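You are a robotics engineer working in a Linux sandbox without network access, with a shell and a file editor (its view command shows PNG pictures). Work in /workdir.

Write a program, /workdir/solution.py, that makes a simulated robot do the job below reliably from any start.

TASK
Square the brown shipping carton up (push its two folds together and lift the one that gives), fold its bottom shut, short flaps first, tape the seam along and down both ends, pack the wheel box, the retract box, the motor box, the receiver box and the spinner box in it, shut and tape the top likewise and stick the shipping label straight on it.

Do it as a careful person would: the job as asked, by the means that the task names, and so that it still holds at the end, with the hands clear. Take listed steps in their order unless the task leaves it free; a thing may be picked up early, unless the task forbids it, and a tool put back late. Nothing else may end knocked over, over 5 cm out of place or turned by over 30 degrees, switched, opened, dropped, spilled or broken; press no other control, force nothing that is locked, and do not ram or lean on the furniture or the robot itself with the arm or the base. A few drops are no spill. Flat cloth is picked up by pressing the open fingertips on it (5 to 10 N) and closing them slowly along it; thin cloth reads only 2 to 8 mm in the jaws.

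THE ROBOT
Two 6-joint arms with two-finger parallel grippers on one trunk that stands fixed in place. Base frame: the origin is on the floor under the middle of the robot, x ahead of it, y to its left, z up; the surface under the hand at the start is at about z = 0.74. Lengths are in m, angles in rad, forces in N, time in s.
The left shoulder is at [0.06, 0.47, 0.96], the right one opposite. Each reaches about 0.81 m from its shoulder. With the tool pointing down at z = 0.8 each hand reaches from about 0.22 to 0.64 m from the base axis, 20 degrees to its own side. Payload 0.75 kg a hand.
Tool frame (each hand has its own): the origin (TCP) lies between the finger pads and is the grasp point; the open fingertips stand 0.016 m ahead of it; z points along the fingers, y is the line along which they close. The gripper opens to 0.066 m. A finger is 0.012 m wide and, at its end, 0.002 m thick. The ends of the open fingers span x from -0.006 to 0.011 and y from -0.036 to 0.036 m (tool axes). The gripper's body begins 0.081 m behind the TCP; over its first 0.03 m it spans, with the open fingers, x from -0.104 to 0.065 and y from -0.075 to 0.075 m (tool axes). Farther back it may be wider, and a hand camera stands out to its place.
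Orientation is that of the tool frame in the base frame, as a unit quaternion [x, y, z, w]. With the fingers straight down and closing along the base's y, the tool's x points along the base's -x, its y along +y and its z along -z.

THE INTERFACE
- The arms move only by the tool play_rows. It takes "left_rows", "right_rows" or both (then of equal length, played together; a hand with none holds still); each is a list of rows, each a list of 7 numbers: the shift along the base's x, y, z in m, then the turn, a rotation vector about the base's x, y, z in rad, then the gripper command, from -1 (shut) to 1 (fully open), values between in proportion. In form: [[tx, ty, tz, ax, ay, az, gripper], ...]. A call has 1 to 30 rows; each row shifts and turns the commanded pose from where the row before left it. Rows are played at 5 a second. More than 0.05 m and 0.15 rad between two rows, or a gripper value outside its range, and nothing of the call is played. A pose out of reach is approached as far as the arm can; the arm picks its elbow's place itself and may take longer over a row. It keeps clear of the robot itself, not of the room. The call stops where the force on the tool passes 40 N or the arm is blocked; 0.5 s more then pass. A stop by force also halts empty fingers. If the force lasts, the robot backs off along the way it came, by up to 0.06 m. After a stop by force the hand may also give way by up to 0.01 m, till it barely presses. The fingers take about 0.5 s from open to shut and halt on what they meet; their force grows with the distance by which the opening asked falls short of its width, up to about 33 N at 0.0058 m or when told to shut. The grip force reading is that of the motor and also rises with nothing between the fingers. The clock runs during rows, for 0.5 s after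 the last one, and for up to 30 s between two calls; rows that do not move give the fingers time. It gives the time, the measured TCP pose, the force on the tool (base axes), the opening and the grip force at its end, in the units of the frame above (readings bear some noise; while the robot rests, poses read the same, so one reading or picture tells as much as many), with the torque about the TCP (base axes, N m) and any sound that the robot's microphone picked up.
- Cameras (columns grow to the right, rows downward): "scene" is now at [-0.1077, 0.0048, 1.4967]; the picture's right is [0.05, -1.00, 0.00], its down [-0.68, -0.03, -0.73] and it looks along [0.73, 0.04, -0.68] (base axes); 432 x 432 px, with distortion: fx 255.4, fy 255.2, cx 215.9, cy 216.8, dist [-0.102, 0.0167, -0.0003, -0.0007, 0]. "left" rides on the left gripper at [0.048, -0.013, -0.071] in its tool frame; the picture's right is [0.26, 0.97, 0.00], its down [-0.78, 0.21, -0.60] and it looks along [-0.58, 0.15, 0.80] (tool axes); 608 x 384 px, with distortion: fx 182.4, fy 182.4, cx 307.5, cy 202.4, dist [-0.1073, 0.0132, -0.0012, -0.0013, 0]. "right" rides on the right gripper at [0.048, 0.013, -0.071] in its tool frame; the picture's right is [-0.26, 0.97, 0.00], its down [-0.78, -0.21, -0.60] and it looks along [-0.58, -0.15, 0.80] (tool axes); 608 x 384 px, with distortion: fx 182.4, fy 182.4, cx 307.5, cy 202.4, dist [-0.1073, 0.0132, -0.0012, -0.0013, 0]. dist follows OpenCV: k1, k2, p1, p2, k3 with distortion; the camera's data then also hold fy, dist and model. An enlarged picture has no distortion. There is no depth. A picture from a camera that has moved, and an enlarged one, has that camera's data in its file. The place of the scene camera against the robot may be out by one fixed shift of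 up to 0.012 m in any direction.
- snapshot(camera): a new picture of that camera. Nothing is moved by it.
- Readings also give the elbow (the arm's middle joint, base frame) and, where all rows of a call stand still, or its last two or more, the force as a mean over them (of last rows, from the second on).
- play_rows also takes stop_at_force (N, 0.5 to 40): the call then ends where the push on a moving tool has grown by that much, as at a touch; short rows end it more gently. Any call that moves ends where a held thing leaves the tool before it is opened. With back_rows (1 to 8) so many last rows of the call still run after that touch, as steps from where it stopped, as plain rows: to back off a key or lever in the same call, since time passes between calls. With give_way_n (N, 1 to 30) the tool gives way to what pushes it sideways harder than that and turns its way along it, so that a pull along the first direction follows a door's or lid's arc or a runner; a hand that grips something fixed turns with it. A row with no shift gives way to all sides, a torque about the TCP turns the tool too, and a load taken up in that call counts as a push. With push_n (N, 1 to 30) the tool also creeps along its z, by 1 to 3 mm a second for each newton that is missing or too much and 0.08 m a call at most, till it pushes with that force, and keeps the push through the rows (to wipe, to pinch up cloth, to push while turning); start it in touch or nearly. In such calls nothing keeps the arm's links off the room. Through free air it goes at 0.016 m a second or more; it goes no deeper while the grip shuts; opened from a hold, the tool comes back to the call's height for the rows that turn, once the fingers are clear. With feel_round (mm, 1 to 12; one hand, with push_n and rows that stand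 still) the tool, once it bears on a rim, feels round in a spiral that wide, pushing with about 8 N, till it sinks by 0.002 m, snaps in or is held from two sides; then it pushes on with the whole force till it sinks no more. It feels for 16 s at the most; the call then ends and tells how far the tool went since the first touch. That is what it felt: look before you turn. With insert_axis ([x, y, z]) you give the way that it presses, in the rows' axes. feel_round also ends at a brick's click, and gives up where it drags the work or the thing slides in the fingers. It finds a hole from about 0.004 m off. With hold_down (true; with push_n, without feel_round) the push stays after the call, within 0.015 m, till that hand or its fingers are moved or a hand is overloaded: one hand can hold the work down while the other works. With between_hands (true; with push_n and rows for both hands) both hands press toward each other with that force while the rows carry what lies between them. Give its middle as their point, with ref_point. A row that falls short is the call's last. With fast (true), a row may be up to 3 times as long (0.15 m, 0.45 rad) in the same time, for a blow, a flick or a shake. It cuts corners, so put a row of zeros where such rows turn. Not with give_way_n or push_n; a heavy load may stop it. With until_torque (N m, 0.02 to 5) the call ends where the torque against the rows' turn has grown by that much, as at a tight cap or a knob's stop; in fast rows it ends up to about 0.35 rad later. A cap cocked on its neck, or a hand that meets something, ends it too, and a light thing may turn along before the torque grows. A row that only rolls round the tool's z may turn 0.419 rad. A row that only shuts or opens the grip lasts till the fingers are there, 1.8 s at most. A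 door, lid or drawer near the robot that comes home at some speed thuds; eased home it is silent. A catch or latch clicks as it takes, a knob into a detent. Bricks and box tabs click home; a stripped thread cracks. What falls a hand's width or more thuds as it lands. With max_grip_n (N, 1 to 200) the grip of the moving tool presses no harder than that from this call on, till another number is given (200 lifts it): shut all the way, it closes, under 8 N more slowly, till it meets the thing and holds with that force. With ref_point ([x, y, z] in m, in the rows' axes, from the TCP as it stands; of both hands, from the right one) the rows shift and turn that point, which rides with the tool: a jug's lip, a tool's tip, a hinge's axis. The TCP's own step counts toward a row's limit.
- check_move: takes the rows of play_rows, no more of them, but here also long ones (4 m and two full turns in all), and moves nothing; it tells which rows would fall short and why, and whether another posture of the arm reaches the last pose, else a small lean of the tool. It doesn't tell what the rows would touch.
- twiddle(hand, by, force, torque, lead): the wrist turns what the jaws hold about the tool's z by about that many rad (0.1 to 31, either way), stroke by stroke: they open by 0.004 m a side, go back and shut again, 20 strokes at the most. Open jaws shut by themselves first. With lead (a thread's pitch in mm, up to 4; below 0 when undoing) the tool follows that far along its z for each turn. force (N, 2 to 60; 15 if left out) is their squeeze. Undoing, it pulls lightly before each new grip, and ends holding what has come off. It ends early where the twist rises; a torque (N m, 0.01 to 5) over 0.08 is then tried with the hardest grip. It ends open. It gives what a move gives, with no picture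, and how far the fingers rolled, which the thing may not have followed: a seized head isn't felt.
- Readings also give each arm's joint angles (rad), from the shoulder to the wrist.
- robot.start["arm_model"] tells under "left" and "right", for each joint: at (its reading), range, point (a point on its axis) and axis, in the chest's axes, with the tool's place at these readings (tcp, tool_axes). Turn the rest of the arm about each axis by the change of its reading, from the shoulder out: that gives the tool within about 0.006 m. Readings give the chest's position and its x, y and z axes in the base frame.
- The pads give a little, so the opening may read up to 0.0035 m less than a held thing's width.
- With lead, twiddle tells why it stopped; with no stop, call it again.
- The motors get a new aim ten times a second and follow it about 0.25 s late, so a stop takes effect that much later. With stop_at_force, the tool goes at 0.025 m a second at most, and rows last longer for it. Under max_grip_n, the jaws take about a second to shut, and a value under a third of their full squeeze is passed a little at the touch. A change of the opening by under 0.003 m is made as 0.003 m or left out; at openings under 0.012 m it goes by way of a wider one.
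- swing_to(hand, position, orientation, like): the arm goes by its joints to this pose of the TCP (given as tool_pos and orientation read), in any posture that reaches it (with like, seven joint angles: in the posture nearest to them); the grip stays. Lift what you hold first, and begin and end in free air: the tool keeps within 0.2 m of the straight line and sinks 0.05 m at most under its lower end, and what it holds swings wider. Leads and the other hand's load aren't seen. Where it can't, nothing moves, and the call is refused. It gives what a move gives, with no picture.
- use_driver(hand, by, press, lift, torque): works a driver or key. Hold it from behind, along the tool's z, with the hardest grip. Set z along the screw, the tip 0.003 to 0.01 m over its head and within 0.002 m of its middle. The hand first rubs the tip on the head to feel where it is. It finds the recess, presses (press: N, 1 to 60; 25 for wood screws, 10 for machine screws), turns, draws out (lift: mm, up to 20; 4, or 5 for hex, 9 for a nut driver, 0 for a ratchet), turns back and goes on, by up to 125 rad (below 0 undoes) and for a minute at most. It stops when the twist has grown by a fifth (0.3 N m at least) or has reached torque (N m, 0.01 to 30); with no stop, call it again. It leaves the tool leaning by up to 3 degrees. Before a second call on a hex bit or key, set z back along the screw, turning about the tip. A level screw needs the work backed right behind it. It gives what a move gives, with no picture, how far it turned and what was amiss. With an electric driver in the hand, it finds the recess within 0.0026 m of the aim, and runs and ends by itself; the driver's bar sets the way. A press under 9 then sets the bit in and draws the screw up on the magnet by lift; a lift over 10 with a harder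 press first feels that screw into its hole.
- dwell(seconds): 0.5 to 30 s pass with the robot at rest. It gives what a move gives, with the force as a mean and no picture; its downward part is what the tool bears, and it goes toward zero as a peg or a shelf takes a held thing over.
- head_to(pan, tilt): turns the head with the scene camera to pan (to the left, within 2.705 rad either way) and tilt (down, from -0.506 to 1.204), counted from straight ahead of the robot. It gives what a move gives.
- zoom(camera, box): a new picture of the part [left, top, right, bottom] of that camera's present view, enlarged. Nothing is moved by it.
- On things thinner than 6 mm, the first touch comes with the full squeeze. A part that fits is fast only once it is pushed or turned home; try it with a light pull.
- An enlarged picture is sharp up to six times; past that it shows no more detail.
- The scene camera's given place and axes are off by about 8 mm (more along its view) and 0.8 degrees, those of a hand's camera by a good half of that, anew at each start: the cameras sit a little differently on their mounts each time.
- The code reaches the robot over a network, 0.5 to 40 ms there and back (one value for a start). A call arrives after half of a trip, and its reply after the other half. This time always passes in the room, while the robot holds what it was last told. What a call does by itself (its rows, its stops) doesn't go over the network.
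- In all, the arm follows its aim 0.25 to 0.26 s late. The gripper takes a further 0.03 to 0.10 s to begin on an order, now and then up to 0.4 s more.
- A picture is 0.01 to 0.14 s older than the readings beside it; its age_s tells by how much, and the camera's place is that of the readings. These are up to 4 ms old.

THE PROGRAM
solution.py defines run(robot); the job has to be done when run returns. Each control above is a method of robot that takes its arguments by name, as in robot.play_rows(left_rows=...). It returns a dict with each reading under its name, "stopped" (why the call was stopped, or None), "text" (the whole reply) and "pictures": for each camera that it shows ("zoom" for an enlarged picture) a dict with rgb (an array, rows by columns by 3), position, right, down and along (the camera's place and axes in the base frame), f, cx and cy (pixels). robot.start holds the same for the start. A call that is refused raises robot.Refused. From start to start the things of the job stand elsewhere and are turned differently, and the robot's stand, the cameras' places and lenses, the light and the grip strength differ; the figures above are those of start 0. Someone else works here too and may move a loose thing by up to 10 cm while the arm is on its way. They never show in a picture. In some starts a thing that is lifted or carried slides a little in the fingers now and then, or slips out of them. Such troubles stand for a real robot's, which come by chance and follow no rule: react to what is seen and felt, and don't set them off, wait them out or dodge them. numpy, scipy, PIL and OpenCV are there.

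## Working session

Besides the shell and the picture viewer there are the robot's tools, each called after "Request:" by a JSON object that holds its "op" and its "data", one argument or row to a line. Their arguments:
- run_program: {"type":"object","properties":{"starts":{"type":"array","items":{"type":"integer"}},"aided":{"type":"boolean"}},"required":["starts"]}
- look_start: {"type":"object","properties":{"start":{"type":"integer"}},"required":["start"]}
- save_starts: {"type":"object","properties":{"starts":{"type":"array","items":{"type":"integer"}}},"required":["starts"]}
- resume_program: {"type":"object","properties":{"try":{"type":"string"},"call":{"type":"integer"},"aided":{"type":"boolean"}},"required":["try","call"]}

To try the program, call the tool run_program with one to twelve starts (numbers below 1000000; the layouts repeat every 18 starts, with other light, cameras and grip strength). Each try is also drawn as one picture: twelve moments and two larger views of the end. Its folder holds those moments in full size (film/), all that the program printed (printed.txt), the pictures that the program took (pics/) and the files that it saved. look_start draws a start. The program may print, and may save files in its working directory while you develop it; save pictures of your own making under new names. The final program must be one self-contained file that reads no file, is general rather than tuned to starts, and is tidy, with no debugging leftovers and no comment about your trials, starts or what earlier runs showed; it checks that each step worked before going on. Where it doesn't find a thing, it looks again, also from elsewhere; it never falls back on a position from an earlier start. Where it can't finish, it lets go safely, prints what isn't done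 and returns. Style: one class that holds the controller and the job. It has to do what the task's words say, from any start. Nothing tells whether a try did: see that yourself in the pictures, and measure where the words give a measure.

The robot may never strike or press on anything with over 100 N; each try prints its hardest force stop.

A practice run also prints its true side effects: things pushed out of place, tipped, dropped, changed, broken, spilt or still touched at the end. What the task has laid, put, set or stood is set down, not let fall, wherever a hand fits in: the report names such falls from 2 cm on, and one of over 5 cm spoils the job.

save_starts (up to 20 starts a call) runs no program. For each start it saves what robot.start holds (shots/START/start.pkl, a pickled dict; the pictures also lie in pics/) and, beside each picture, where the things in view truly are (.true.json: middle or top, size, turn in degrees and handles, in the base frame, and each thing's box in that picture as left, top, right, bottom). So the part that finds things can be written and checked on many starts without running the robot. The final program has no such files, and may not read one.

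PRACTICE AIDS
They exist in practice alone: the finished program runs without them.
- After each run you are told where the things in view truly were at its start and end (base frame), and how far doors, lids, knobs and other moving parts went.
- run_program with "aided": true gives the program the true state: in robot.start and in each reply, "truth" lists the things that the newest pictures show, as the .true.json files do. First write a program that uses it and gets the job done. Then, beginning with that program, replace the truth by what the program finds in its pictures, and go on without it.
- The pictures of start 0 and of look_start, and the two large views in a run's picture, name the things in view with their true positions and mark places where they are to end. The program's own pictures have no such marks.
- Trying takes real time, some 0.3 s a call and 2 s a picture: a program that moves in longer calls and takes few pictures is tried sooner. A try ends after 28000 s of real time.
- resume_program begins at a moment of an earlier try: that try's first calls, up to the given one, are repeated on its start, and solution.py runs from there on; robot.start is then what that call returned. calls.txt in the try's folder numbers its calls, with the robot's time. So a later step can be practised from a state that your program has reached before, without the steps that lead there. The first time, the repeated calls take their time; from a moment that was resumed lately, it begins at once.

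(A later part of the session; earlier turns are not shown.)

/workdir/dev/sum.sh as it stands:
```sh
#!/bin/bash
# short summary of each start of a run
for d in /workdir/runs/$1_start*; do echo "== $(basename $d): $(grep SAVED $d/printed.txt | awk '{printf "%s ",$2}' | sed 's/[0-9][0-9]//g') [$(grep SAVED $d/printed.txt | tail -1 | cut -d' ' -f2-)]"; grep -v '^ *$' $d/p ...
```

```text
truly, at the end (base frame, m): brown shipping carton middle [0.368, -0.015, 0.792], turned -145.0 degrees; wheel box middle [0.377, 0.101, 0.762], turned 36.0 degrees; shipping label middle [0.592, 0.473, 0.815], turned -93.0 degrees; red tape gun middle [0.508, 0.218, 0.918], turned -153.0 degrees; brown shipping carton front top flap middle [0.344, 0.02, 0.844], turned to 88.9 degrees (shut 90.0, open 0.0); brown shipping carton right top flap middle [0.258, 0.011, 0.838], turned to 91.1 degrees (shut 90.0, open 0.0); brown shipping carton left top flap middle [0.385, 0.104, 0.839], turned to 89.7 degrees (shut 90.0, open 0.0); brown shipping carton back top flap middle [0.299, 0.095, 0.844], turned to 88.6 degrees (shut 90.0, open 0.0); brown shipping carton left wall middle [0.421, 0.128, 0.792], turned to 92.0 degrees (shut 90.0, open 0.0); brown shipping carton right wall middle [0.221, -0.012, 0.792], turned to 92.0 degrees (shut 90.0, open 0.0); brown shipping carton front bottom flap middle [0.344, 0.02, 0.742], turned to 90.0 degrees (shut 90.0, open 0.0); brown shipping carton back wall middle [0.274, 0.131, 0.792], turned to 88.0 degrees (shut 90.0, open 0.0); brown shipping carton left bottom flap middle [0.385, 0.104, 0.745], turned to 89.7 degrees (shut 90.0, open 0.0); label feeder middle [0.618, 0.472, 0.777], turned -93.0 degrees; carton leaflet middle [0.868, -0.074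, 0.873], turned -87.0 degrees
truly, parts that move: brown shipping carton left bottom flap turns from 90 (shut) to 0 (open) degrees: 0 at the start, -0.3 to 172 on the way, 89.7 at the end; brown shipping carton front bottom flap turns from 90 (shut) to 0 (open) degrees: 0 at the start, -3.3 to 90.3 on the way, 90 at the end; brown shipping carton back bottom flap turns from 90 (shut) to 0 (open) degrees: 0 at the start, -12.5 to 90.3 on the way, 90 at the end; brown shipping carton left wall turns from 90 (shut) to 0 (open) degrees: 2 at the start, 2 to 105 on the way, 92 at the end; brown shipping carton back wall turns from 90 (shut) to 0 (open) degrees: 178 at the start, 75 to 178 on the way, 88 at the end; brown shipping carton left top flap turns from 90 (shut) to 0 (open) degrees: 0 at the start, -1.4 to 93.2 on the way, 89.7 at the end; brown shipping carton front top flap turns from 90 (shut) to 0 (open) degrees: 0 at the start, -35.8 to 90.3 on the way, 88.9 at the end; brown shipping carton back top flap turns from 90 (shut) to 0 (open) degrees: 0 at the start, -39.6 to 90.3 on the way, 88.6 at the end

start 57: the program ran to its end; ended at 864 s after 720 calls; force stops 0; side effects: none; picture: runs/100_start57/film.png
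truly, at the start (base frame, m): wheel box middle [0.436, -0.371, 0.755], turned 79.0 degrees; brown shipping carton inside top [0.442, 0.102, 0.828], turned -103.0 degrees; retract box middle [0.56, -0.344, 0.756], turned -180.0 degrees; motor box middle [0.45, -0.261, 0.76], turned 44.0 degrees; receiver box middle [0.652, -0.152, 0.752], turned -111.0 degrees; spinner box middle [0.662, -0.257, 0.761], turned -126.0 degrees; shipping label middle [0.563, 0.471, 0.815], turned -92.0 degrees; brown shipping carton left bottom flap middle [0.406, 0.146, 0.749], turned to 0.0 degrees (shut 90.0, open 0.0); brown shipping carton front bottom flap middle [0.394, 0.113, 0.742], turned to 0.0 degrees (shut 90.0, open 0.0); brown shipping carton left wall middle [0.493, 0.126, 0.749], turned to 2.0 degrees (shut 90.0, open 0.0); brown shipping carton back bottom flap middle [0.356, -0.053, 0.752], turned to 0.0 degrees (shut 90.0, open 0.0); brown shipping carton right bottom flap middle [0.352, -0.088, 0.745], turned to -0.0 degrees (shut 90.0, open 0.0); brown shipping carton back wall middle [0.447, -0.074, 0.752], turned to 178.0 degrees (shut 90.0, open 0.0); brown shipping carton left top flap middle [0.581, 0.106, 0.749], turned to 0.0 degrees (shut 90.0, open 0.0); brown shipping carton front top flap middle [0.577, 0.071, 0.742], turned to 0.0 degrees (shut 90.0, open 0.0); brown shipping carton right wall middle [0.439, -0.108, 0.745], turned to 2.0 degrees (shut 90.0, open 0.0)
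truly, at the end (base frame, m): brown shipping carton middle [0.411, -0.005, 0.792], turned -141.0 degrees; shipping label middle [0.326, 0.097, 0.845], turned -51.0 degrees; brown shipping carton back top flap middle [0.334, 0.1, 0.843], turned to 89.8 degrees (shut 90.0, open 0.0); brown shipping carton left top flap middle [0.42, 0.115, 0.839], turned to 89.7 degrees (shut 90.0, open 0.0); brown shipping carton back wall middle [0.307, 0.134, 0.792], turned to 88.1 degrees (shut 90.0, open 0.0); red tape gun middle [0.531, 0.313, 0.769], turned 4.0 degrees; brown shipping carton left wall middle [0.455, 0.14, 0.792], turned to 91.9 degrees (shut 90.0, open 0.0); label feeder middle [0.589, 0.47, 0.777], turned -92.0 degrees; brown shipping carton front top flap middle [0.384, 0.029, 0.843], turned to 89.9 degrees (shut 90.0, open 0.0); brown shipping carton left bottom flap middle [0.42, 0.115, 0.745], turned to 89.7 degrees (shut 90.0, open 0.0); brown shipping carton right top flap middle [0.299, 0.014, 0.838], turned to 91.5 degrees (shut 90.0, open 0.0)
truly, parts that move: brown shipping carton left bottom flap turns from 90 (shut) to 0 (open) degrees: 0 at the start, -0.3 to 170.1 on the way, 89.7 at the end; brown shipping carton front bottom flap turns from 90 (shut) to 0 (open) degrees: 0 at the start, -3.4 to 90.3 on the way, 90 at the end; brown shipping carton left wall turns from 90 (shut) to 0 (open) degrees: 2 at the start, 2 to 98.1 on the way, 91.9 at the end; brown shipping carton back bottom flap turns from 90 (shut) to 0 (open) degrees: 0 at the start, -22.5 to 90.3 on the way, 90 at the end; brown shipping carton right bottom flap turns from 90 (shut) to 0 (open) degrees: -0 at the start, -0.7 to 171.9 on the way, 89.7 at the end; brown shipping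 carton back wall turns from 90 (shut) to 0 (open) degrees: 178 at the start, 81.9 to 178 on the way, 88.1 at the end; brown shipping carton left top flap turns from 90 (shut) to 0 (open) degrees: 0 at the start, -1.4 to 93.2 on the way, 89.7 at the end; brown shipping carton front top flap turns from 90 (shut) to 0 (open) degrees: 0 at the start, -42.2 to 90.3 on the way, 89.9 at the end

start 58: the program ran to its end; ended at 911 s after 753 calls; force stops 0; side effects: none; picture: runs/100_start58/film.png
truly, at the start (base frame, m): wheel box middle [0.366, -0.387, 0.755], turned -169.0 degrees; brown shipping carton inside top [0.422, 0.08, 0.828], turned -91.0 degrees; retract box middle [0.563, -0.346, 0.756], turned 84.0 degrees; motor box middle [0.365, -0.271, 0.76], turned -16.0 degrees; receiver box middle [0.669, -0.248, 0.752], turned 104.0 degrees; spinner box middle [0.658, -0.131, 0.761], turned -149.0 degrees; shipping label middle [0.48, 0.471, 0.815], turned -86.0 degrees; brown shipping carton left bottom flap middle [0.378, 0.116, 0.749], turned to 0.0 degrees (shut 90.0, open 0.0); brown shipping carton front bottom flap middle [0.373, 0.081, 0.742], turned to 0.0 degrees (shut 90.0, open 0.0); brown shipping carton left wall middle [0.468, 0.114, 0.749], turned to 2.0 degrees (shut 90.0, open 0.0); brown shipping carton back bottom flap middle [0.369, -0.088, 0.752], turned to 0.0 degrees (shut 90.0, open 0.0); brown shipping carton left top flap middle [0.558, 0.112, 0.749], turned to 0.0 degrees (shut 90.0, open 0.0); brown shipping carton back wall middle [0.462, -0.091, 0.752], turned to 178.0 degrees (shut 90.0, open 0.0); brown shipping carton front top flap middle [0.561, 0.077, 0.742], turned to 0.0 degrees (shut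 90.0, open 0.0); red tape gun middle [0.446, 0.317, 0.769], turned 5.0 degrees; brown shipping carton right wall middle [0.461, -0.126, 0.745], turned to 2.0 degrees (shut 90.0, open 0.0)
truly, at the end (base frame, m): brown shipping carton middle [0.417, -0.006, 0.792], turned -139.0 degrees; shipping label middle [0.333, 0.09, 0.846], turned -50.0 degrees; red tape gun middle [0.447, 0.319, 0.769], turned 6.0 degrees; label feeder middle [0.506, 0.473, 0.777], turned -86.0 degrees; brown shipping carton back top flap middle [0.336, 0.096, 0.844], turned to 89.1 degrees (shut 90.0, open 0.0); brown shipping carton left top flap middle [0.42, 0.114, 0.839], turned to 89.7 degrees (shut 90.0, open 0.0); brown shipping carton back wall middle [0.307, 0.129, 0.792], turned to 88.1 degrees (shut 90.0, open 0.0); brown shipping carton left wall middle [0.454, 0.142, 0.792], turned to 91.9 degrees (shut 90.0, open 0.0); brown shipping carton front top flap middle [0.389, 0.027, 0.844], turned to 89.0 degrees (shut 90.0, open 0.0); brown shipping carton left bottom flap middle [0.42, 0.114, 0.745], turned to 89.7 degrees (shut 90.0, open 0.0); brown shipping carton right top flap middle [0.304, 0.008, 0.838], turned to 91.3 degrees (shut 90.0, open 0.0); brown shipping carton right wall middle [0.271, -0.019, 0.792], turned to 91.9 degrees (shut 90.0, open 0.0)
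truly, parts that move: brown shipping carton left bottom flap turns from 90 (shut) to 0 (open) degrees: 0 at the start, -0.6 to 170.9 on the way, 89.7 at the end; brown shipping carton front bottom flap turns from 90 (shut) to 0 (open) degrees: 0 at the start, -3.5 to 90.3 on the way, 90 at the end; brown shipping carton left wall turns from 90 (shut) to 0 (open) degrees: 2 at the start, 2 to 103.4 on the way, 91.9 at the end; brown shipping carton back bottom flap turns from 90 (shut) to 0 (open) degrees: 0 at the start, -15 to 90.3 on the way, 90 at the end; brown shipping carton left top flap turns from 90 (shut) to 0 (open) degrees: 0 at the start, -1.3 to 93.5 on the way, 89.7 at the end; brown shipping carton back wall turns from 90 (shut) to 0 (open) degrees: 178 at the start, 76.6 to 178 on the way, 88.1 at the end; brown shipping carton front top flap turns from 90 (shut) to 0 (open) degrees: 0 at the start, -39.7 to 90.3 on the way, 89 at the end; brown shipping carton right wall turns from 90 (shut) to 0 (open) degrees: 2 at the start, 2 to 103.4 on the way, 91.9 at the end

start 59: the program ran to its end; ended at 1080 s after 856 calls; force stops 0; side effects: none; picture: runs/100_start59/film.png
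truly, at the start (base frame, m): wheel box middle [0.549, -0.226, 0.755], turned 5.0 degrees; brown shipping carton inside top [0.39, 0.105, 0.828], turned -90.0 degrees; retract box middle [0.455, -0.412, 0.756], turned -5.0 degrees; motor box middle [0.296, -0.28, 0.76], turned 18.0 degrees; receiver box middle [0.636, -0.187, 0.752], turned 76.0 degrees; spinner box middle [0.356, -0.363, 0.761], turned -173.0 degrees; shipping label middle [0.52, 0.465, 0.815], turned -90.0 degrees; brown shipping carton back bottom flap middle [0.341, -0.065, 0.752], turned to 0.0 degrees (shut 90.0, open 0.0); brown shipping carton back wall middle [0.435, -0.065, 0.752], turned to 178.0 degrees (shut 90.0, open 0.0); brown shipping carton left bottom flap middle [0.345, 0.14, 0.749], turned to 0.0 degrees (shut 90.0, open 0.0); brown shipping carton front bottom flap middle [0.341, 0.105, 0.742], turned to 0.0 degrees (shut 90.0, open 0.0); brown shipping carton left wall middle [0.435, 0.14, 0.749], turned to 2.0 degrees (shut 90.0, open 0.0); brown shipping carton back top flap middle [0.529, -0.065, 0.752], turned to 0.0 degrees (shut 90.0, open 0.0); brown shipping carton left top flap middle [0.525, 0.14, 0.749], turned to 0.0 degrees (shut 90.0, open 0.0); brown shipping carton front top flap middle [0.529, 0.105, 0.742], turned to 0.0 degrees (shut 90.0, open 0.0); red tape gun middle [0.453, 0.331, 0.769], turned 0.0 degrees
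truly, at the end (base frame, m): brown shipping carton middle [0.422, 0.0, 0.792], turned -139.0 degrees; shipping label middle [0.333, 0.098, 0.845], turned -49.0 degrees; red tape gun middle [0.48, 0.339, 0.769], turned 5.0 degrees; brown shipping carton back top flap middle [0.341, 0.102, 0.843], turned to 89.9 degrees (shut 90.0, open 0.0); brown shipping carton left top flap middle [0.427, 0.12, 0.839], turned to 89.9 degrees (shut 90.0, open 0.0); brown shipping carton back wall middle [0.313, 0.135, 0.792], turned to 88.2 degrees (shut 90.0, open 0.0); label feeder middle [0.546, 0.465, 0.777], turned -90.0 degrees; brown shipping carton left wall middle [0.46, 0.147, 0.792], turned to 91.8 degrees (shut 90.0, open 0.0); brown shipping carton front top flap middle [0.394, 0.033, 0.843], turned to 90.2 degrees (shut 90.0, open 0.0); brown shipping carton left bottom flap middle [0.427, 0.12, 0.745], turned to 89.7 degrees (shut 90.0, open 0.0); brown shipping carton right top flap middle [0.309, 0.015, 0.839], turned to 90.4 degrees (shut 90.0, open 0.0)
truly, parts that move: brown shipping carton back bottom flap turns from 90 (shut) to 0 (open) degrees: 0 at the start, -21 to 90.3 on the way, 90 at the end; brown shipping carton back wall turns from 90 (shut) to 0 (open) degrees: 178 at the start, 75.9 to 178 on the way, 88.2 at the end; brown shipping carton left bottom flap turns from 90 (shut) to 0 (open) degrees: 0 at the start, -0.2 to 171.9 on the way, 89.7 at the end; brown shipping carton front bottom flap turns from 90 (shut) to 0 (open) degrees: 0 at the start, -3.3 to 90.3 on the way, 90 at the end; brown shipping carton left wall turns from 90 (shut) to 0 (open) degrees: 2 at the start, 2 to 104.1 on the way, 91.8 at the end; brown shipping carton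 back top flap turns from 90 (shut) to 0 (open) degrees: 0 at the start, -40.3 to 90.3 on the way, 89.9 at the end; brown shipping carton left top flap turns from 90 (shut) to 0 (open) degrees: 0 at the start, -1 to 93.5 on the way, 89.9 at the end; brown shipping carton front top flap turns from 90 (shut) to 0 (open) degrees: 0 at the start, -39.1 to 90.3 on the way, 90.2 at the end
```

```bash
cd /workdir && N=6 bash dev/sum.sh 100
```

```text
== 100_start48: calibrate slide slide pop stand twist start fold carry crease hold carry flare stow  [14stow 483 t 592]
  <1012> right hand OOR: row 1 (row 1: the arm would meet the robot's body; short by 0.017 m and 0.122 rad)
  <1013> right hand OOR: row 1 (row 1: the arm would meet the robot's body; short by 0.006 m and 0.035 rad)
  <1014> right hand OOR: row 1 (row 1: the arm would meet the robot's body; short by 0.005 m and 0.017 rad)
  <1015> right hand OOR: row 1 (row 1: the arm would meet the robot's body; short by 0.006 m and 0.017 rad)
Trouble: the retract box cannot be taken.
GAVE UP
== 100_start49: calibrate slide pop stand twist start fold carry crease hold tape roll carry flare stow stow stow  [17stow 465 t 571]
Trouble: a move was cut short (stopped in row 1 (right hand): the force on the tool passed its limit at 40 N (the readings are from after the stop)).
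Trouble: the receiver box is not found.
  <548> stopped in row 2 (right hand): the force on the tool passed its limit at 46 N (the readings are from after the stop)
Trouble: a move was cut short (stopped in row 2 (right hand): the force on the tool passed its limit at 46 N (the readings are from after the stop)).
Trouble: the receiver box is not found.
GAVE UP
== 100_start50: calibrate slide pop stand twist start fold carry crease hold tape roll carry flare stow stow stow stow stow fold hold tape stick  [23stick 759 t 907]
  <686> heard: snap, rip
  <718> left hand OOR: row 8 (row 8: the arm would meet the robot's body; short by 0.006 m and 0.0 rad)
[758] end label s,w,z -4,41,-4 yaw -1 tilt 0 ft [0.845, 0.845] age 0 e 2,-1,-3 F 6,-3,2
ALL DONE
== 100_start51: calibrate pop stand twist start fold carry crease hold tape roll carry flare stow stow stow stow stow fold hold tape stick  [22stick 752 t 910]
  <685> heard: snap, rip
[751] end label s,w,z -3,48,-3 yaw 1 tilt 1 ft [0.845, 0.846] age 0 e 2,-3,5 F 6,-2,2
ALL DONE
== 100_start52: calibrate slide pop stand twist start fold carry carry crease hold tape roll carry flare stow stow stow stow stow fold hold tape stick  [24stick 802 t 956]
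  <751> left hand OOR: row 1 (row 1: the arm would meet the robot's body; short by 0.007 m and 0.035 rad) / the left wrist leant on something, up to 2
  <752> the left wrist leant on something, up to 23 N
  <753> the left wrist leant on something, up to 6 N
  <761> left hand OOR: row 6 (row 6: the arm would meet the robot's body; short by 0.009 m and 0.0 rad)
[801] end label s,w,z -14,39,-4 yaw -4 tilt 0 ft [0.845, 0.845] age 0 e -2,-3,-3 F 6,-3,2
ALL DONE
== 100_start53: calibrate slide pop stand twist start fold carry crease hold tape roll carry flare stow stow stow stow stow fold hold hold tape  [23tape 794 t 996]
  <777> heard: snap, rip
Trouble: the label is not found.
Trouble: the label is not found.
Trouble: the label is not found.
Trouble: the label is not found.
GAVE UP
== 100_start54: calibrate slide pop stand twist start fold carry crease hold tape roll carry flare stow stow stow stow stow  [19stow 501 t 619]
Trouble: the carton is not seen in the shape that it should have.
Trouble: the right hand cannot reach [0.155 0.164 0.964].
Trouble: the right hand cannot reach [0.155 0.162 0.964].
Trouble: the right hand cannot reach [0.155 0.164 0.964].
GAVE UP
== 100_start55: calibrate slide pop stand twist start fold carry crease hold tape roll carry flare stow stow stow stow stow fold hold hold hold hold tape hold  [26hold 925 t 1179]
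Trouble: the roller does not get down the far wall.
Trouble: the roller does not get down the far wall.
Trouble: the roller does not get down the far wall.
Trouble: the roller does not get down the far wall.
GAVE UP
== 100_start56: calibrate slide pop stand twist start fold carry crease hold tape roll carry flare stow stow stow stow stow fold hold  [21hold 599 t 705]
  <656> stopped in row 4 (left hand): the force on the tool passed its limit at 40 N (the readings are from after the stop)
Trouble: a move was cut short (stopped in row 4 (left hand): the force on the tool passed its limit at 40 N (the readings are from after the stop)).
GAVE UP
  <658> stopped in row 5 (left hand): the force on the tool passed its limit at 40 N (the readings are from after the stop)
    raise RuntimeError(f'a move was cut short ({reply["stopped"]})')
RuntimeError: a move was cut short (stopped in row 5 (left hand): the force on the tool passed its limit at 40 N (the readings are from after the stop
== 100_start57: calibrate slide pop stand twist start fold carry crease hold tape roll carry flare stow stow stow stow stow fold hold tape stick  [23stick 720 t 864]
[719] end label s,w,z -6,54,-4 yaw 0 tilt 0 ft [0.845, 0.846] age 0 e -2,-2,5 F 5,-1,3
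ALL DONE
== 100_start58: calibrate slide pop stand twist start fold carry crease hold tape roll carry flare stow stow stow stow stow fold hold tape stick  [23stick 753 t 911]
  <680> heard: snap, rip
  <712> left hand OOR: row 8 (row 8: the arm would meet the robot's body; short by 0.007 m and 0.0 rad)
[752] end label s,w,z -1,49,-3 yaw -1 tilt 1 ft [0.845, 0.847] age 0 e -2,1,-3 F 7,-2,2
ALL DONE
== 100_start59: calibrate pop stand twist start fold carry crease hold tape hold tape roll carry flare stow stow stow stow stow fold hold tape hold tape stick  [26stick 856 t 1079]
  <708> heard: snap, rip
  <711> heard: snap, rip
  <789> heard: snap, rip
  <799> left hand OOR: row 1 (row 1: the arm can't take that pose from this posture; short by 0.0 m and 0.052 rad)
[855] end label s,w,z -3,44,-4 yaw 0 tilt 0 ft [0.845, 0.845] age 0 e -0,-3,6 F 6,-2,2
ALL DONE
```

```bash
cd /workdir && cat src/c_arms.py src/d_sight.py
```

```text
# Where the carton is worked on: x, y and the way of its seam.
FLAT_X = 0.445
STAND_PLACE = vec(0.375, 0.02, 90)
TAPE_PLACE = vec(0.37, 0.06, 41)
TURN_PLACE = vec(0.38, 0.02, 47)

# Two stacks that leave the near short flap room to swing. For each box: the box under it, how far behind
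# its middle it is held, and its middle along the seam with the hand's lean, as it sinks and as it is let go.
STOWAGE = {'wheel': (None, 0.016, (0.04, 28), (0.072, 30)), 'retract': ('wheel', 0.016, (0.04, 28), (0.072, 30)),
           'motor': (None, 0.0, (-0.022, 15), (-0.008, 18)), 'receiver': ('retract', 0.012, (0.04, 28), (0.072, 31)),
           'spinner': ('motor', 0.0, (-0.012, 18), (0.007, 18))}

# Joint angles from which the hand cameras look at the flat carton.
OUTLOOKS = np.array([[0.5, 0.6, 1.0, 0.35, 1.7, -0.3], [0.0, 0.33, 1.7, 0.74, 1.38, -1.36], [0.27, 0.34, 1.76, 0.68, 1.11, -2.1],
                     [0.55, -0.04, 2.2, 0.52, 0.51, -1.02], [0.75, 0.17, 1.9, 0.0, 0.67, 0.22], [0.65, 0.09, 2.0, -0.05, 0.66, 1.36],
                     [1.1, 0.06, 1.76, -0.55, 1.17, 1.13], [0.62, 0.5, 1.1, -0.08, 1.62, 1.3]])


class Packer:
    def __init__(self, robot):
        self.robot = robot
        self.now = robot.start
        self.bias = {h: np.zeros(6) for h in HANDS}  # true joint angles less their readings
        self.trim = {h: np.zeros(6) for h in HANDS}  # lead of the aim that carries the load
        self.lead = {h: np.zeros(6) for h in HANDS}  # lead of the aim that overcomes friction
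        self.aim = {h: self.reading(h) for h in HANDS}  # what the motors were last told
        self.goal = {h: self.joints(h) for h in HANDS}  # where the joints are meant to be
        self.jaws = {h: 1.0 for h in HANDS}
        self.heard = ''
        self.adrift = set()  # hands whose aim the robot has cut short
        self.gain = {c: np.ones(3) for c in CAMERAS}  # white balance
        self.slip = {c: np.zeros(6) for c in CAMERAS}  # errors of the cameras on their mounts
        self.lens = {}
        self.stance = 'lying'
        self.place = vec(0.42, 0.01, 90, 2)  # the carton's x, y, way of its seam and angle between its walls
        self.gun = None  # the tape gun's pose in the left hand
        self.gun_home = self.gun_place = None  # where it belongs while it is away, and where it was lifted from
        self.strips = []  # for each strip of tape on the seam, whether it was heard to stay whole
        self.box_home = None  # the right hand's pose where it picked up the box that it holds
        self.upper, self.lower = np.zeros(4), np.zeros(4)  # angles of the carton's flaps
        self.expected = []  # the state that the carton is being brought into, till it is seen

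    # Arms

    def call(self, name, **arguments):
        reply = getattr(self.robot, name)(**arguments)
        if 'left_tool_pos' in reply:
            self.now = reply
        self.heard += ' '.join(line for line in reply['text'].splitlines() if line.startswith('heard'))
        return reply

    def reading(self, hand):
        return np.array(self.now[hand + '_tool_pos']), Rotation.from_quat(self.now[hand + '_orientation']).as_matrix()

    def joints(self, hand):
        return np.delete(self.now[hand + '_joint angles'], 2) + self.bias[hand]

    def pose(self, hand):
        return forward(hand, self.joints(hand))

    def target(self, hand):
        return forward(hand, self.goal[hand])

    def gap(self, hand):
        return self.now[hand + '_finger_gap']

    def span(self):
        """The distance between the two hands' fingertips."""
        left, right = (placed(self.pose(h), Z * TIP) for h in HANDS)
        return np.linalg.norm(left - right)

    def solve(self, hand, pose):
        """Joint angles for the pose, or for one a little short of it where the arm is stretched."""
        for most in np.arange(0.603, 0.55, -0.003):
            reached = within_reach(hand, pose, most)
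            if np.linalg.norm(reached[0] - pose[0]) < 0.03 and (q := inverse(hand, reached)) is not None:
                return q
        raise RuntimeError(f'the {hand} hand cannot reach {pose[0].round(3)}')

    def drive(self, paths, push={}, again=4):
        """Play lists of joint angles, one per hand, with the leads for load and friction added."""
        rows, stages = {h: [] for h in paths}, []
        last, gaps = {h: self.joints(h) for h in paths}, {h: self.gap(h) for h in paths}
        for i in range(max(map(len, paths.values()))):
            aims = {}
            for h, path in paths.items():
                q = self.goal[h] = path[min(i, len(path) - 1)]
                way = q - last[h]
                self.lead[h] = np.where(np.abs(way) > 0.002, FRICTION * np.sign(way), self.lead[h] * (i > 0))
                last[h] = q
                lead = self.trim[h] + self.lead[h] + self.strain(h, push.get(h, np.zeros(3)))
                aims[h] = forward(h, np.clip(q - self.bias[h] + lead, LOW, HIGH))
            parts = max(steps(self.aim[h], aims[h], 0.049, 0.147) for h in paths)
            stages += [i] * parts
            for h in paths:
                rows[h] += [[*map(float, offset(self.aim[h], aims[h]) / parts), float(self.jaws[h])]] * parts
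                self.aim[h] = aims[h]
        for first in range(0, len(stages), 30):
            reply = self.call('play_rows', **{h + '_rows': rows[h][first:first + 30] for h in paths})
            self.adrift |= {h for h in paths if h + ' hand out of reach' in reply['text']}
            if reply['stopped']:
                self.adrift |= set(paths)
                self.aim.update({h: self.reading(h) for h in paths})
                row = re.search(r'row (\d+).*left the tool', reply['stopped'])
                if row and again and all(self.gap(h) > 0.3 * gaps[h] - 0.0003 for h in paths):
                    i = stages[first + int(row[1]) - 1]
                    return self.drive({h: path[min(i, len(path) - 1):] for h, path in paths.items()}, push, again - 1)
                self.goal.update({h: self.joints(h) for h in paths})
                self.relax(*paths)
                raise RuntimeError(f'a move was cut short ({reply["stopped"]})')

    def route(self, paths, shift, angle):
        """Joint angles along straight lines through lists of poses, in step for both hands."""
        paths = {h: path if isinstance(path, list) else [path] for h, path in paths.items()}
        here = {h: self.target(h) for h in paths}
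        out = {h: [] for h in paths}
        for i in range(max(map(len, paths.values()))):
            there = {h: path[min(i, len(path) - 1)] for h, path in paths.items()}
            count = max(steps(here[h], there[h], shift, angle) for h in paths)
            for h in paths:
                out[h] += [self.solve(h, between(here[h], there[h], (k + 1) / count)) for k in range(count)]
            here = there
        return out

    def glide(self, shift=0.03, push={}, **paths):
        """Move along straight lines through poses, without feedback on the way; `push` gives forces to put on."""
        self.drive(self.route(paths, shift, 0.12), push)

    def travel(self, **poses):
        """Move through free air, joint by joint, without dipping."""
        def joints_at(t):
            q = q0 + (q1 - q0) * t
            passing = forward(h, q)
            dip = between(self.target(h), forward(h, q1), t)[0][2] - passing[0][2]
            return np.r_[arm_angles(h, within_reach(h, shifted(passing, Z * dip), 0.6)), q[3:]] if dip > 0.002 else q

        paths = {}
        for h, pose in poses.items():
            q0, q1 = self.goal[h], self.solve(h, pose)
            marks = [forward(h, joints_at(t)) for t in np.linspace(0, 1, 11)]
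            count = max(steps(a, b, 0.004, 0.013) for a, b in zip(marks, marks[1:]))
            paths[h] = [joints_at((k + 1) / count) for k in range(count)]
        self.drive(paths)

    def learn_load(self, hand):
        """Take over as load whatever part of the joints' lag friction cannot explain."""
        q = inverse(hand, self.aim[hand])
        if q is not None:
            lag = q + self.bias[hand] - self.joints(hand) - self.strain(hand, np.zeros(3))
            self.trim[hand] = np.clip(np.clip(self.trim[hand], lag - FRICTION, lag + FRICTION), -MAX_TRIM, MAX_TRIM)

    def strain(self, hand, push):
        """How far the joints give under a push of the fingertips or the roller, and under the gun's weight."""
        J, R = jacobian(hand, self.goal[hand]), self.target(hand)[1]
        loads = [(Z * TIP, push)]
        if hand == 'left' and self.gun:
            loads = [(self.gun[0], push), (placed(self.gun, GUN_CENTRE), Z * GUN_WEIGHT)]
        return sum(np.r_[force, np.cross(R @ point, force)] for point, force in loads) @ J / STIFFNESS

    def relax(self, *hands):
        for h in hands:
            self.trim[h] = np.zeros(6)

    def creep(self, shift, **paths):
        """Move through poses in short steps, making up for the load."""
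        route = self.route(paths, shift, shift * 10)
        for qs in zip(*route.values()):
            for h in route:
                self.learn_load(h)
            self.drive({h: [q] for h, q in zip(route, qs)})

    def miss(self, hand):
        return offset(self.target(hand), self.pose(hand))

    def settle(self, *hands, within=0.002, tries=4):
        for _ in range(tries):
            late = [h for h in hands if np.linalg.norm(self.miss(h) * vec(1, 1, 1, 0.1, 0.1, 0.1)) > within]
            if not late:
                return
            for h in late:
                self.learn_load(h)
            self.drive({h: [self.goal[h]] for h in late})

    def grip(self, rows=3, most=200, **jaws):
        self.jaws.update(jaws)
        self.call('play_rows', max_grip_n=most, **{h + '_rows': [[0.0] * 6 + [float(g)]] * rows for h, g in jaws.items()})

    def swing(self, hand, pose):
        """Give the motors a fresh aim."""
        q = self.goal[hand] = self.solve(hand, pose)
        self.adrift.discard(hand)
        p, R = self.aim[hand] = forward(hand, q - self.bias[hand])
        self.call('swing_to', hand=hand, position=p.tolist(), orientation=Rotation.from_matrix(R).as_quat().tolist(),
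                  like=np.insert(q - self.bias[hand], 2, 0).tolist())

    def rise(self, height, *hands):
        """Lift the hands straight up; where a wrist cannot keep the hand's way, it stays as it is."""
        self.relax(*hands)
        paths = {}
        for h in hands:
            q = self.goal[h]
            while (pose := forward(h, q))[0][2] < height - 0.01 and len(paths.setdefault(h, [])) < 15:
                pose = within_reach(h, shifted(pose, Z * min(0.04, height - pose[0][2])), max(0.57, stretch(h, pose) - 0.005))
                new = inverse(h, pose)
                q = np.r_[arm_angles(h, pose), q[3:]] if new is None or new[4] < 0.2 or abs(new[3] - q[3]) > 0.6 else new
                paths[h].append(q)
        if paths:
            self.drive(paths)

    def park(self, *hands):
        """Out of the way, with the hand cameras facing the middle of the table."""
        self.relax(*hands)
        self.jaws.update(dict.fromkeys(hands, 1))
        poses = {h: (vec(0.33, 0.38 * SIDE[h], 1.06), frame(-Z, x=Y * SIDE[h])) for h in hands}
        self.travel(**poses)
        for h in hands:
            if h in self.adrift or np.abs(self.joints(h) - self.goal[h]).max() > 0.4:
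                self.swing(h, poses[h])

    # Sight

    def look(self, camera, middle=None, size=None):
        """A view from a camera; with a middle and a size, an enlarged one of that space."""
        joints = self.joints(camera) - self.bias[camera] if camera in HANDS else None
        if middle is None:
            picture = self.call('snapshot', camera=camera)['pictures'][camera]
        else:
            lens = self.corrected(dict(self.lens[camera], joints=joints))
            whole = vec(*lens['rgb'].shape[1::-1]) - 1
            part = whole * np.clip(size * lens['f'][0] / np.linalg.norm(middle - lens['pose'][0]) / whole[1], 0.17, 1)
            corner = np.clip(project(lens, middle) - part / 2, 0, whole - part)
            picture = self.call('zoom', camera=camera, box=[round(v) for v in (*corner, *corner + part)])['pictures']['zoom']
        view = make_view(picture, self.gain[camera])
        view.update(camera=camera, joints=joints, mount=view['pose'])
        if camera in HANDS:
            view['mount'] = compose(invert(forward(camera, joints)), view['pose'])
        if middle is None:
            self.lens[camera] = view
        return self.corrected(view)

    def corrected(self, view):
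        return dict(view, pose=eye(view, self.bias.get(view['camera']), self.slip[view['camera']]))

    def solids(self, place, upper, rocked=0.0):
        rock = Z * TALL - turn(X, rocked) @ Z * TALL, turn(X, rocked)
        return placed(compose(carton_pose(self.stance, *place), rock), carton_solids(place[3], upper, self.lower))

    def middle(self):
        return carton_pose(self.stance, *self.place)[0]

    def match(self, views, shear=0.5, flaps=1):
        """Fit the carton to the views and tell how well it fits; the numbers say how unsure its angles are."""
        likes = [likeness(v, 'carton', 'tape') for v in views]
        if self.stance == 'lying':
            shear, flaps = shear if shear > 1 else 0.01, 0.01

        def draw(x):
            solids = self.solids(x[:4], x[4:8], x[8])
            return [project(v, solids) for v in views]

        guess = np.r_[self.place, self.upper, 0]
        spread = np.r_[0.04, 0.04, 12, shear, np.ones(4) * flaps, 2 if self.stance == 'upright' and len(views) > 1 else 0.01]
        rough = overlay(lambda x: draw(np.r_[x, guess[4:]]), self.place, spread[:4] * vec(1, 1, 1, shear > 1), likes)[0]
        x, quality = fit(draw, np.r_[rough, guess[4:]], guess, spread, views, likes, (10, 6, 3))
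        return x[:4], x[4:8], quality

    def survey(self, cameras=CAMERAS, **unsure):
        """Find the carton anew and tell how far it is from where it was thought to be."""
        for size in (0.55, 0.9):
            place, upper, quality = self.match([self.look(c, self.middle(), size) for c in cameras], **unsure)
            if quality > 0.55:
                change = np.linalg.norm((place - self.place) * vec(1, 1, 0.002, 0))
                self.place, self.upper = place, upper
                return change
        raise RuntimeError('the carton is not seen in the shape that it should have')

    def tell_apart(self, *uppers):
        """Find whether the carton is as it was, as expected or has its upper flaps at one of these sets of angles."""
        states = [(self.stance, self.place, upper, self.lower) for upper in (self.upper, *uppers)] + self.expected
        views, qualities = [self.look(c, vec(0.4, 0.02, 0.82), 0.65) for c in CAMERAS], []
        for self.stance, self.place, self.upper, self.lower in states:
            qualities.append(self.match(views, shear=10, flaps=8)[2])
        self.stance, self.place, self.upper, self.lower = states[np.argmax(qualities)]
        self.survey(shear=10, flaps=8)
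        self.expected = []

    def locate(self, layers, views, pose_of, guesses, spread, dark=0):
        """Fit a thing, given as layers of solids with their colours, from the best of some guesses."""
        seen = [(v, solids, likeness(v, *colours, dark=dark)) for v in views for solids, colours in layers]
        likes = [like for _, _, like in seen]

        def draw(x):
            pose = pose_of(x)
            return [project(v, placed(pose, solids)) for v, solids, _ in seen]

        rough = max((overlay(draw, guess, spread, likes) for guess in guesses), key=lambda found: found[1])[0]
        return fit(draw, rough, rough, spread, [v for v, _, _ in seen], likes, (8, 5, 3))

    def patches(self, view, colour, z, radius):
        """Middles of the clearest patches of a colour, of about this radius, at a level over the table."""
        step = 0.005
        grid = np.stack(np.meshgrid(np.arange(0.15, 0.85, step), np.arange(-0.68, 0.68, step), z), -1)[:, :, 0]
        coloured = sample((likeness(view, colour) > 0).astype(float), project(view, grid))
        clarity = gaussian_filter(coloured, 0.6 * radius / step) - gaussian_filter(coloured, 1.8 * radius / step)
        peaks = (clarity == maximum_filter(clarity, round(2 * radius / step))) & (clarity > 0.12)
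        return grid[peaks][np.argsort(-clarity[peaks]), :2]

    def balance(self, views):
        """Take the white balance of a camera from the carton's board."""
        solids = self.solids(self.place, self.upper)
        board = [v['rgb'][(paint(project(v, solids), v['rgb'].shape[:2]) > 0) & (likeness(v, 'warm') > 0)] for v in views]
        if sum(map(len, board)) < 500:
            raise RuntimeError('the flat carton is not found')
        gain = CARD_RGB / np.median(np.concatenate(board), axis=0)
        self.gain[views[0]['camera']] *= gain
        return [tinted(v, gain) for v in views]

    def centre_on_fingers(self, views):
        """The shift of a hand camera on its mount, from the outline of the open fingers."""
        view = dict(views[0], rgb=np.percentile([v['rgb'] for v in views], 85, axis=0))
        dark = np.where(view['rgb'].max(2) < 0.3, 1, -1).astype(np.float32)
        return fit(lambda x: [project(dict(view, pose=shifted(view['mount'], x)), FINGERS)],
                   np.zeros(3), np.zeros(3), np.full(3, 0.005), [view], [dark], (14, 7, 3, 2))[0]

    def calibrate(self):
        """Find the joints' and the cameras' errors from many views of the flat carton's outline."""
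        self.call('head_to', pan=0.0, tilt=0.85)
        self.park(*HANDS)
        self.balance([self.look('scene')])
        for _ in range(3):
            self.survey(['scene'])
            views = {h: [self.look(h)] for h in HANDS}
            for q in OUTLOOKS:
                self.travel(**{h: forward(h, q) for h in HANDS})
                for h in HANDS:
                    views[h].append(self.look(h))
            self.park(*HANDS)
            if self.survey(['scene']) < 0.004 and self.adjust(views) > 0.7:
                return
        raise RuntimeError('the cameras do not agree about the flat carton')

    def adjust(self, views):
        views = {c: self.balance(v) for c, v in dict(views, scene=[self.look('scene', self.middle(), 0.6)]).items()}
        likes = {c: [likeness(v, 'carton') for v in views[c]] for c in CAMERAS}

        def draw(x, cameras=CAMERAS):
            solids = self.solids(np.r_[x[:3], self.place[3]], self.upper)
            errors = dict(zip(CAMERAS, x[3:].reshape(3, 2, 6)))
            return [project(dict(v, pose=eye(v, *errors[c])), solids) for c in cameras for v in views[c]]

        arm, mount = vec(0.02, 0.02, 0.02, 0.04, 0.04, 0.05), np.repeat([0.0005, 0.005], 3)
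        spread = np.r_[0.03, 0.03, 3, arm, np.repeat([0.008, 0.012], 3), arm, mount, arm, mount]
        guess = np.r_[self.place[:3], np.zeros(36)]
        for h, at in zip(HANDS, (15, 27)):
            guess[at + 6:at + 9] = self.centre_on_fingers(views[h])
        x = guess.copy()
        for h, at in zip(HANDS, (15, 27)):
            x[at:at + 6] = overlay(lambda b: draw(np.r_[x[:at], b, x[at + 6:]], [h]), np.zeros(6), arm, likes[h])[0]
        x, quality = fit(draw, x, guess, spread, *(sum((a[c] for c in CAMERAS), []) for a in (views, likes)), (12, 8, 4, 3, 3))
        self.place[:3] = x[:3]
        for c, (bias, slip) in zip(CAMERAS, x[3:].reshape(3, 2, 6)):
            self.slip[c] = slip
            if c in HANDS:
                self.goal[c] = self.goal[c] + bias - self.bias[c]
                self.bias[c] = bias
        return quality
```

```bash
cd /workdir && cat src/f_tape.py src/y_job.py
```

```text
    # Tape

    def fit_gun(self, camera, x, y, yaws):
        """Pose of the tape gun that lies on the table with its roll near x, y; None if it is not seen there."""
        def pose_of(place):
            return compose(flat_pose(*place, TABLE + 0.029), (-ROLL, np.eye(3)))

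        view = self.look(camera, vec(x, y, TABLE), 0.5)
        place, quality = self.locate(gun_layers(), [view], pose_of, [vec(x, y, yaw) for yaw in yaws], vec(0.02, 0.02, 20))
        return pose_of(place) if quality > 0.5 else None

    def find_gun(self):
        self.park('left')
        for camera in ('scene', 'left'):
            spots = self.patches(self.look(camera), 'gun', TABLE + 0.05, 0.035)[:4]
            for x, y in sorted(spots, key=lambda spot: -spot[1]):
                if lay := self.fit_gun(camera, x, y, range(0, 360, 45)):
                    return lay
        raise RuntimeError('the tape gun is not found')

    def grip_gun(self, upright=False):
        """Grip the gun where it lies, and give its pose."""
        def hand(rise):
            return shifted(gun_grasp(lay, 12 if upright or cramped(lay) else GUN_LEAN), Z * rise)

        for _ in range(4):
            lay = self.find_gun()
            self.jaws['left'] = 0.7
            self.travel(left=hand(0.1))
            last, lay = lay, self.fit_gun('left', *placed(lay, ROLL)[:2], [bearing(lay[1] @ X)])
            if not lay or not alike(lay, last):
                continue
            for shift, rise in ((0.03, 0.045), (0.015, 0)):
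                self.glide(shift, left=hand(rise))
                self.settle('left')
            self.grip(5, left=-1)
            self.relax('left')
            if self.holds_gun():
                return lay
            self.release_gun()
        raise RuntimeError('the tape gun cannot be gripped')

    def holds_gun(self):
        return 0.014 < self.gap('left') < 0.03

    def release_gun(self):
        self.grip(left=0.7)
        self.relax('left')
        self.glide(left=[shifted(self.target('left'), Z * rise) for rise in (0.03, 0.15)])

    def slide_gun(self, lay, goal):
        self.glide(0.012, {'left': Z * 2}, left=[compose(compose(goal, invert(lay)), self.target('left'))] * 2)
        self.release_gun()

    def take_gun(self):
        """Lift the gun; one that lies too near the trunk for the leaning hand is slid forward first."""
        lay = self.grip_gun()
        self.gun_home = self.gun_home or lay
        if cramped(lay):
            self.slide_gun(lay, shifted(lay, X * (0.39 - placed(lay, GUN_PINCH)[0])))
            lay = self.grip_gun()
        self.gun_place, self.gun = lay, compose(invert(gun_grasp(lay)), lay)
        self.glide(left=self.gun_path())

    def gun_path(self):
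        """From the table till the gun hangs: the handle rises first, so that its weight does not twist it."""
        p, R = self.gun_place
        return [gun_grasp((p + vec((x - p[0]) * share, 0, rise), R @ turn(Y, angle)))
                for angle, x, share, rise in ((20, 0.57, 0.4, 0.012), (40, 0.535, 0.8, 0.025), (60, 0.465, 1, 0.045), (70, 0.375, 1, 0.12))]

    def return_gun(self):
        """Lay the gun down and see that it lies as it did before."""
        self.relax('left')
        if self.gun and self.holds_gun():
            self.travel(left=self.gun_path()[-1])
            self.glide(left=self.gun_path()[::-1] + [shifted(gun_grasp(self.gun_place), Z * 0.012)])
            self.gun = None
            self.glide(0.01, left=gun_grasp(self.gun_place))
            self.settle('left', within=0.003, tries=2)
            self.release_gun()
        self.gun = None
        self.insist(lambda: self.slide_gun(self.grip_gun(upright=True), self.gun_home),
                    lambda: alike(self.find_gun(), self.gun_home), 'the tape gun is not back in its place')
        self.gun_home = None

    def feel_gun(self):
        """Show the gun to the scene camera to see how it sits in the fingers."""
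        def pose_of(x):
            return compose(self.gun, (pad + x[:3] - spin(x[3:]) @ pad, spin(x[3:])))

        self.travel(left=self.roller(0.08, 0.93 - self.top(), 48, 0.2))
        self.settle('left', within=0.004)
        hand, pad = self.pose('left'), invert(self.gun)[0]
        view = self.look('scene', placed(compose(hand, self.gun), ROLL), 0.45)
        x, quality = self.locate(gun_layers(), [view], lambda x: compose(hand, pose_of(x)),
                                 [vec(slid, 0, 0, 0, twist, 0) for slid in (0, 0.02) for twist in (-0.15, 0, 0.15)],
                                 vec(0.008, 0.0005, 0.005, 0.005, 0.12, 0.005))
        if quality < 0.4 or not self.holds_gun():
            raise RuntimeError('the tape gun is not in the hand')
        self.gun = pose_of(x)

    def roller(self, along, rise, slope, aside=0.0):
        """The left hand's pose for the roller along the seam and over the top, the handle at a slope to the seam."""
        c, d, W = self.axes()
        spot = c + d * along + W * aside + Z * (self.top() + rise)
        slopes, most = (slope - np.arange(12), 0.588) if slope > 75 else (slope + np.arange(6), 0.598)
        poses = [compose((spot, frame(W, x=-d * cos(a) - Z * sin(a))), invert(self.gun)) for a in slopes]
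        return next((pose for pose in poses if stretch('left', pose) < most), poses[-1])

    def side_hold(self, rise):
        c, d, W = self.axes()
        way = heading(self.place[2] - 115)
        return tip_at(c - d * 0.02 - W * 0.065 + Z * (self.top() + rise), leaning(way * 35, x=-way), 0.003)

    def roller_place(self):
        """How far the roller is along the seam and over the top, in mm."""
        c, d, W = self.axes()
        at = placed(self.pose('left'), self.gun[0]) - c
        return vec(at @ d, at[2] - self.top()) * 1000

    def roll(self, *marks, bearing_on=None):
        """Lead the roller through marks of place along and up (mm), slope, and push along and up.

        Where it bears on a wall (0) or on the top (1), that part of its place is taken as felt, so that the push is true.
        """
        d = self.axes()[1]
        for *place, slope, onward, upward in marks:
            if bearing_on is not None:
                place[bearing_on] += np.clip(self.roller_place() - place, -20, 20)[bearing_on]
            self.glide(0.01, {'left': d * onward + Z * upward}, left=self.roller(*vec(*place) / 1000, slope))
        return self.roller_place()

    def tape_near_end(self):
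        """Roll up the near wall and set the roller down just beyond the edge, for the tape bridges only a short gap."""
        self.glide(left=[self.roller(*mark) for mark in ((-0.1, 0.02, 85, 0.19), (-0.17, 0, 95, 0.12), (-0.16, -0.025, 104), (-0.15, -0.04, 111))])
        self.settle('left', tries=2)
        self.heard = ''
        self.roll((-136, -40, 112, 3, 0))
        wall = self.roll((-136, -40, 112, 4, 0), bearing_on=0)[0]
        self.roll((wall, -20, 110, 4, 1), (wall, -5, 108, 4, 1))
        if 'rip' not in self.heard:
            self.glide(left=self.roller(-0.16, 0, 104))
            raise RuntimeError('the tape does not take hold on the near wall')
        for rise in (28, 40):
            self.roll((wall, rise - 18, 106, 3.5, 1), (wall, rise - 7, 104, 3, 1), (-103, rise, 102, 0.5, 1), (-103, 25, 102, 0, 0))
            self.settle('left', within=0.003, tries=2)
            along, over = self.roll((-103, 10, 102, 0, -5))
            self.relax('left')
            if along > -121 and over > -8:
                return
        raise RuntimeError('the roller does not get over the near edge')

    def tape_along(self):
        """The roller holds the flaps from here on, so the right hand makes way and holds the carton at its side."""
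        self.relax('right')
        self.glide(right=self.seam_hold(0.03))
        self.jaws['right'] = -1
        self.glide(right=[self.side_hold(0.03), self.side_hold(0.008)])
        self.settle('right')
        self.glide(0.01, {'right': -Z * 10}, right=self.side_hold(0))
        self.roll((-85, 10, 100, 1, -7), (-45, 10, 90, 1, -7), (30, 10, 75, 1, -7), (95, 10, 50, 1, -7), bearing_on=1)

    def tape_far_end(self):
        """Roll down the far wall and tilt the gun till its blade cuts."""
        self.roll((125, 12, 40, 0, -6))
        for out in (140, 148, 155):
            if self.roll((out, 2, 32, 0, -2), (out, -14, 24, 0, 0))[1] < 0:
                break
        self.roll((136, -16, 20, -3, 0))
        if self.roll((136, -20, 20, -3, 0), (136, -30, 18, -3, 0), bearing_on=0)[1] > -12:
            raise RuntimeError('the roller does not get down the far wall')
        self.strips.append('snap' not in self.heard)
        self.heard = ''
        for rise in (-38, -46):
            if 'snap' not in self.heard:
                self.roll((136, rise, 18, -3, 0), bearing_on=0)
        wall, rise = self.roller_place()
        for slope in range(30, 80, 6):
            if 'snap' not in self.heard:
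                self.roll((wall + 3, rise, slope, -1, 0))
        self.roll((170, -45, 45, 0, 0))
        self.glide(left=[self.roller(0.17, 0.03, 65), self.roller(0.12, 0.03, 75, 0.17)])

    def tape_seam(self):
        """Tape the held flaps: up the near wall, along the seam and down the far wall."""
        self.hold_long_flaps()
        self.take_gun()
        self.feel_gun()
        self.tape_near_end()
        self.tape_along()
        self.tape_far_end()
        self.rise(self.top() + 0.06, 'right')
        self.park('right')
        self.return_gun()
        self.survey(flaps=15)

    def tape_shows(self, view, marks):
        """Whether the tape, which is redder than the board, is seen at these places along the seam and over the top."""
        def redness(*asides):
            pixels = project(view, line + W * vec(*asides)[:, None, None])
            return np.median(sample(view['rgb'][..., 0], pixels) / (sample(view['rgb'][..., 1], pixels) + 0.001), axis=0)

        c, d, W = self.axes()
        line = np.array([c + d * along + Z * (self.top() + rise) for along, rise in marks])
        return redness(-0.008, 0, 0.008) > 1.04 * redness(-0.06, -0.05, 0.05, 0.06)

    def taped(self):
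        """Whether the long flaps lie shut under a whole strip, or two, that covers the seam and goes down both walls."""
        if self.upper[::2].min() < 80 or not (any(self.strips) or len(self.strips) > 1):
            return False
        c, d, W = self.axes()
        near, far = ([(side * (LONG + BOARD), -down) for down in (0.012, 0.02, 0.028)] for side in (-1, 1))
        seam = [(along, 0) for along in np.linspace(-0.112, 0.104, 25)]
        self.travel(left=(c + d * 0.22 + W * 0.02 + Z * (self.top() + 0.03), leaning(W * 15, x=d)))
        behind = self.look('left', c + d * LONG + Z * (self.top() - 0.03), 0.2)
        self.park('left')
        return self.tape_shows(behind, far).all() and self.tape_shows(self.look('scene', self.middle(), 0.4), seam + near).all()

    def seal(self):
        self.insist(self.tape_seam, self.taped, 'the seam is not taped')
        self.strips = []

    # The job

    def bring_to_tape_place(self):
        self.insist(lambda: self.carry(TAPE_PLACE), lambda: self.near(*TAPE_PLACE, 0.015), 'the carton is not where it is taped')

    def let_go(self):
        """Put back what the hands hold and take them out of the way."""
        laden = {'left': self.gun, 'right': self.box_home}
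        if free := [h for h in HANDS if not laden[h]]:
            self.grip(**{h: min(1, self.gap(h) / 0.033 - 0.4) for h in free})
        self.rise(1.06, *HANDS)
        if self.box_home:
            self.return_box()
        self.park('right')
        if self.gun:
            self.rise(1.15, 'left')
        if self.gun_home:
            self.return_gun()
        self.park('left')

    def recover(self):
        """Clear the hands away and find out how the carton stands."""
        self.let_go()
        folded = (0, 0), (0, 35), (0, 95), (48, 90), (90, 90), (-15, 0)
        self.tell_apart(*[vec(*angles, *angles) for angles in folded if self.stance != 'lying'])

    def attempt(self, step, *arguments):
        """Do a step, afresh if it goes wrong; tells whether it is done."""
        for again in range(4):
            try:
                if again:
                    self.recover()
                step(*arguments)
                return True
            except (RuntimeError, self.robot.Refused) as trouble:
                print(f'Trouble: {trouble}.')
        return False

    def plan(self):
        return {'calibrating': [[self.calibrate]],
                'squaring the carton up': [[self.square_up]],
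                'folding the bottom': [[self.start_short_flaps], [self.fold_short_flaps], [self.bring_to_tape_place], [self.crease_long_flaps]],
                'taping the bottom': [[self.seal]],
                'turning the carton over': [[self.turn_over], [self.bring_to_tape_place], [self.flare_long_flaps]],
                **{f'packing the {name} box': [[self.pack_box, name]] for name in BOXES},
                'folding the top': [[self.fold_top]],
                'taping the top': [[self.seal]],
                'sticking the label on': [[self.stick_label]]}

    def work(self):
        plan = self.plan()
        for i, steps in enumerate(plan.values()):
            if not all(self.attempt(*step) for step in steps):
                print(f'Not done: {", ".join(list(plan)[i:])}.')
                try:
                    self.let_go()
                except (RuntimeError, self.robot.Refused) as trouble:
                    print(f'The hands are not clear: {trouble}.')
                return
        print('The carton is packed, taped and labelled.')
```

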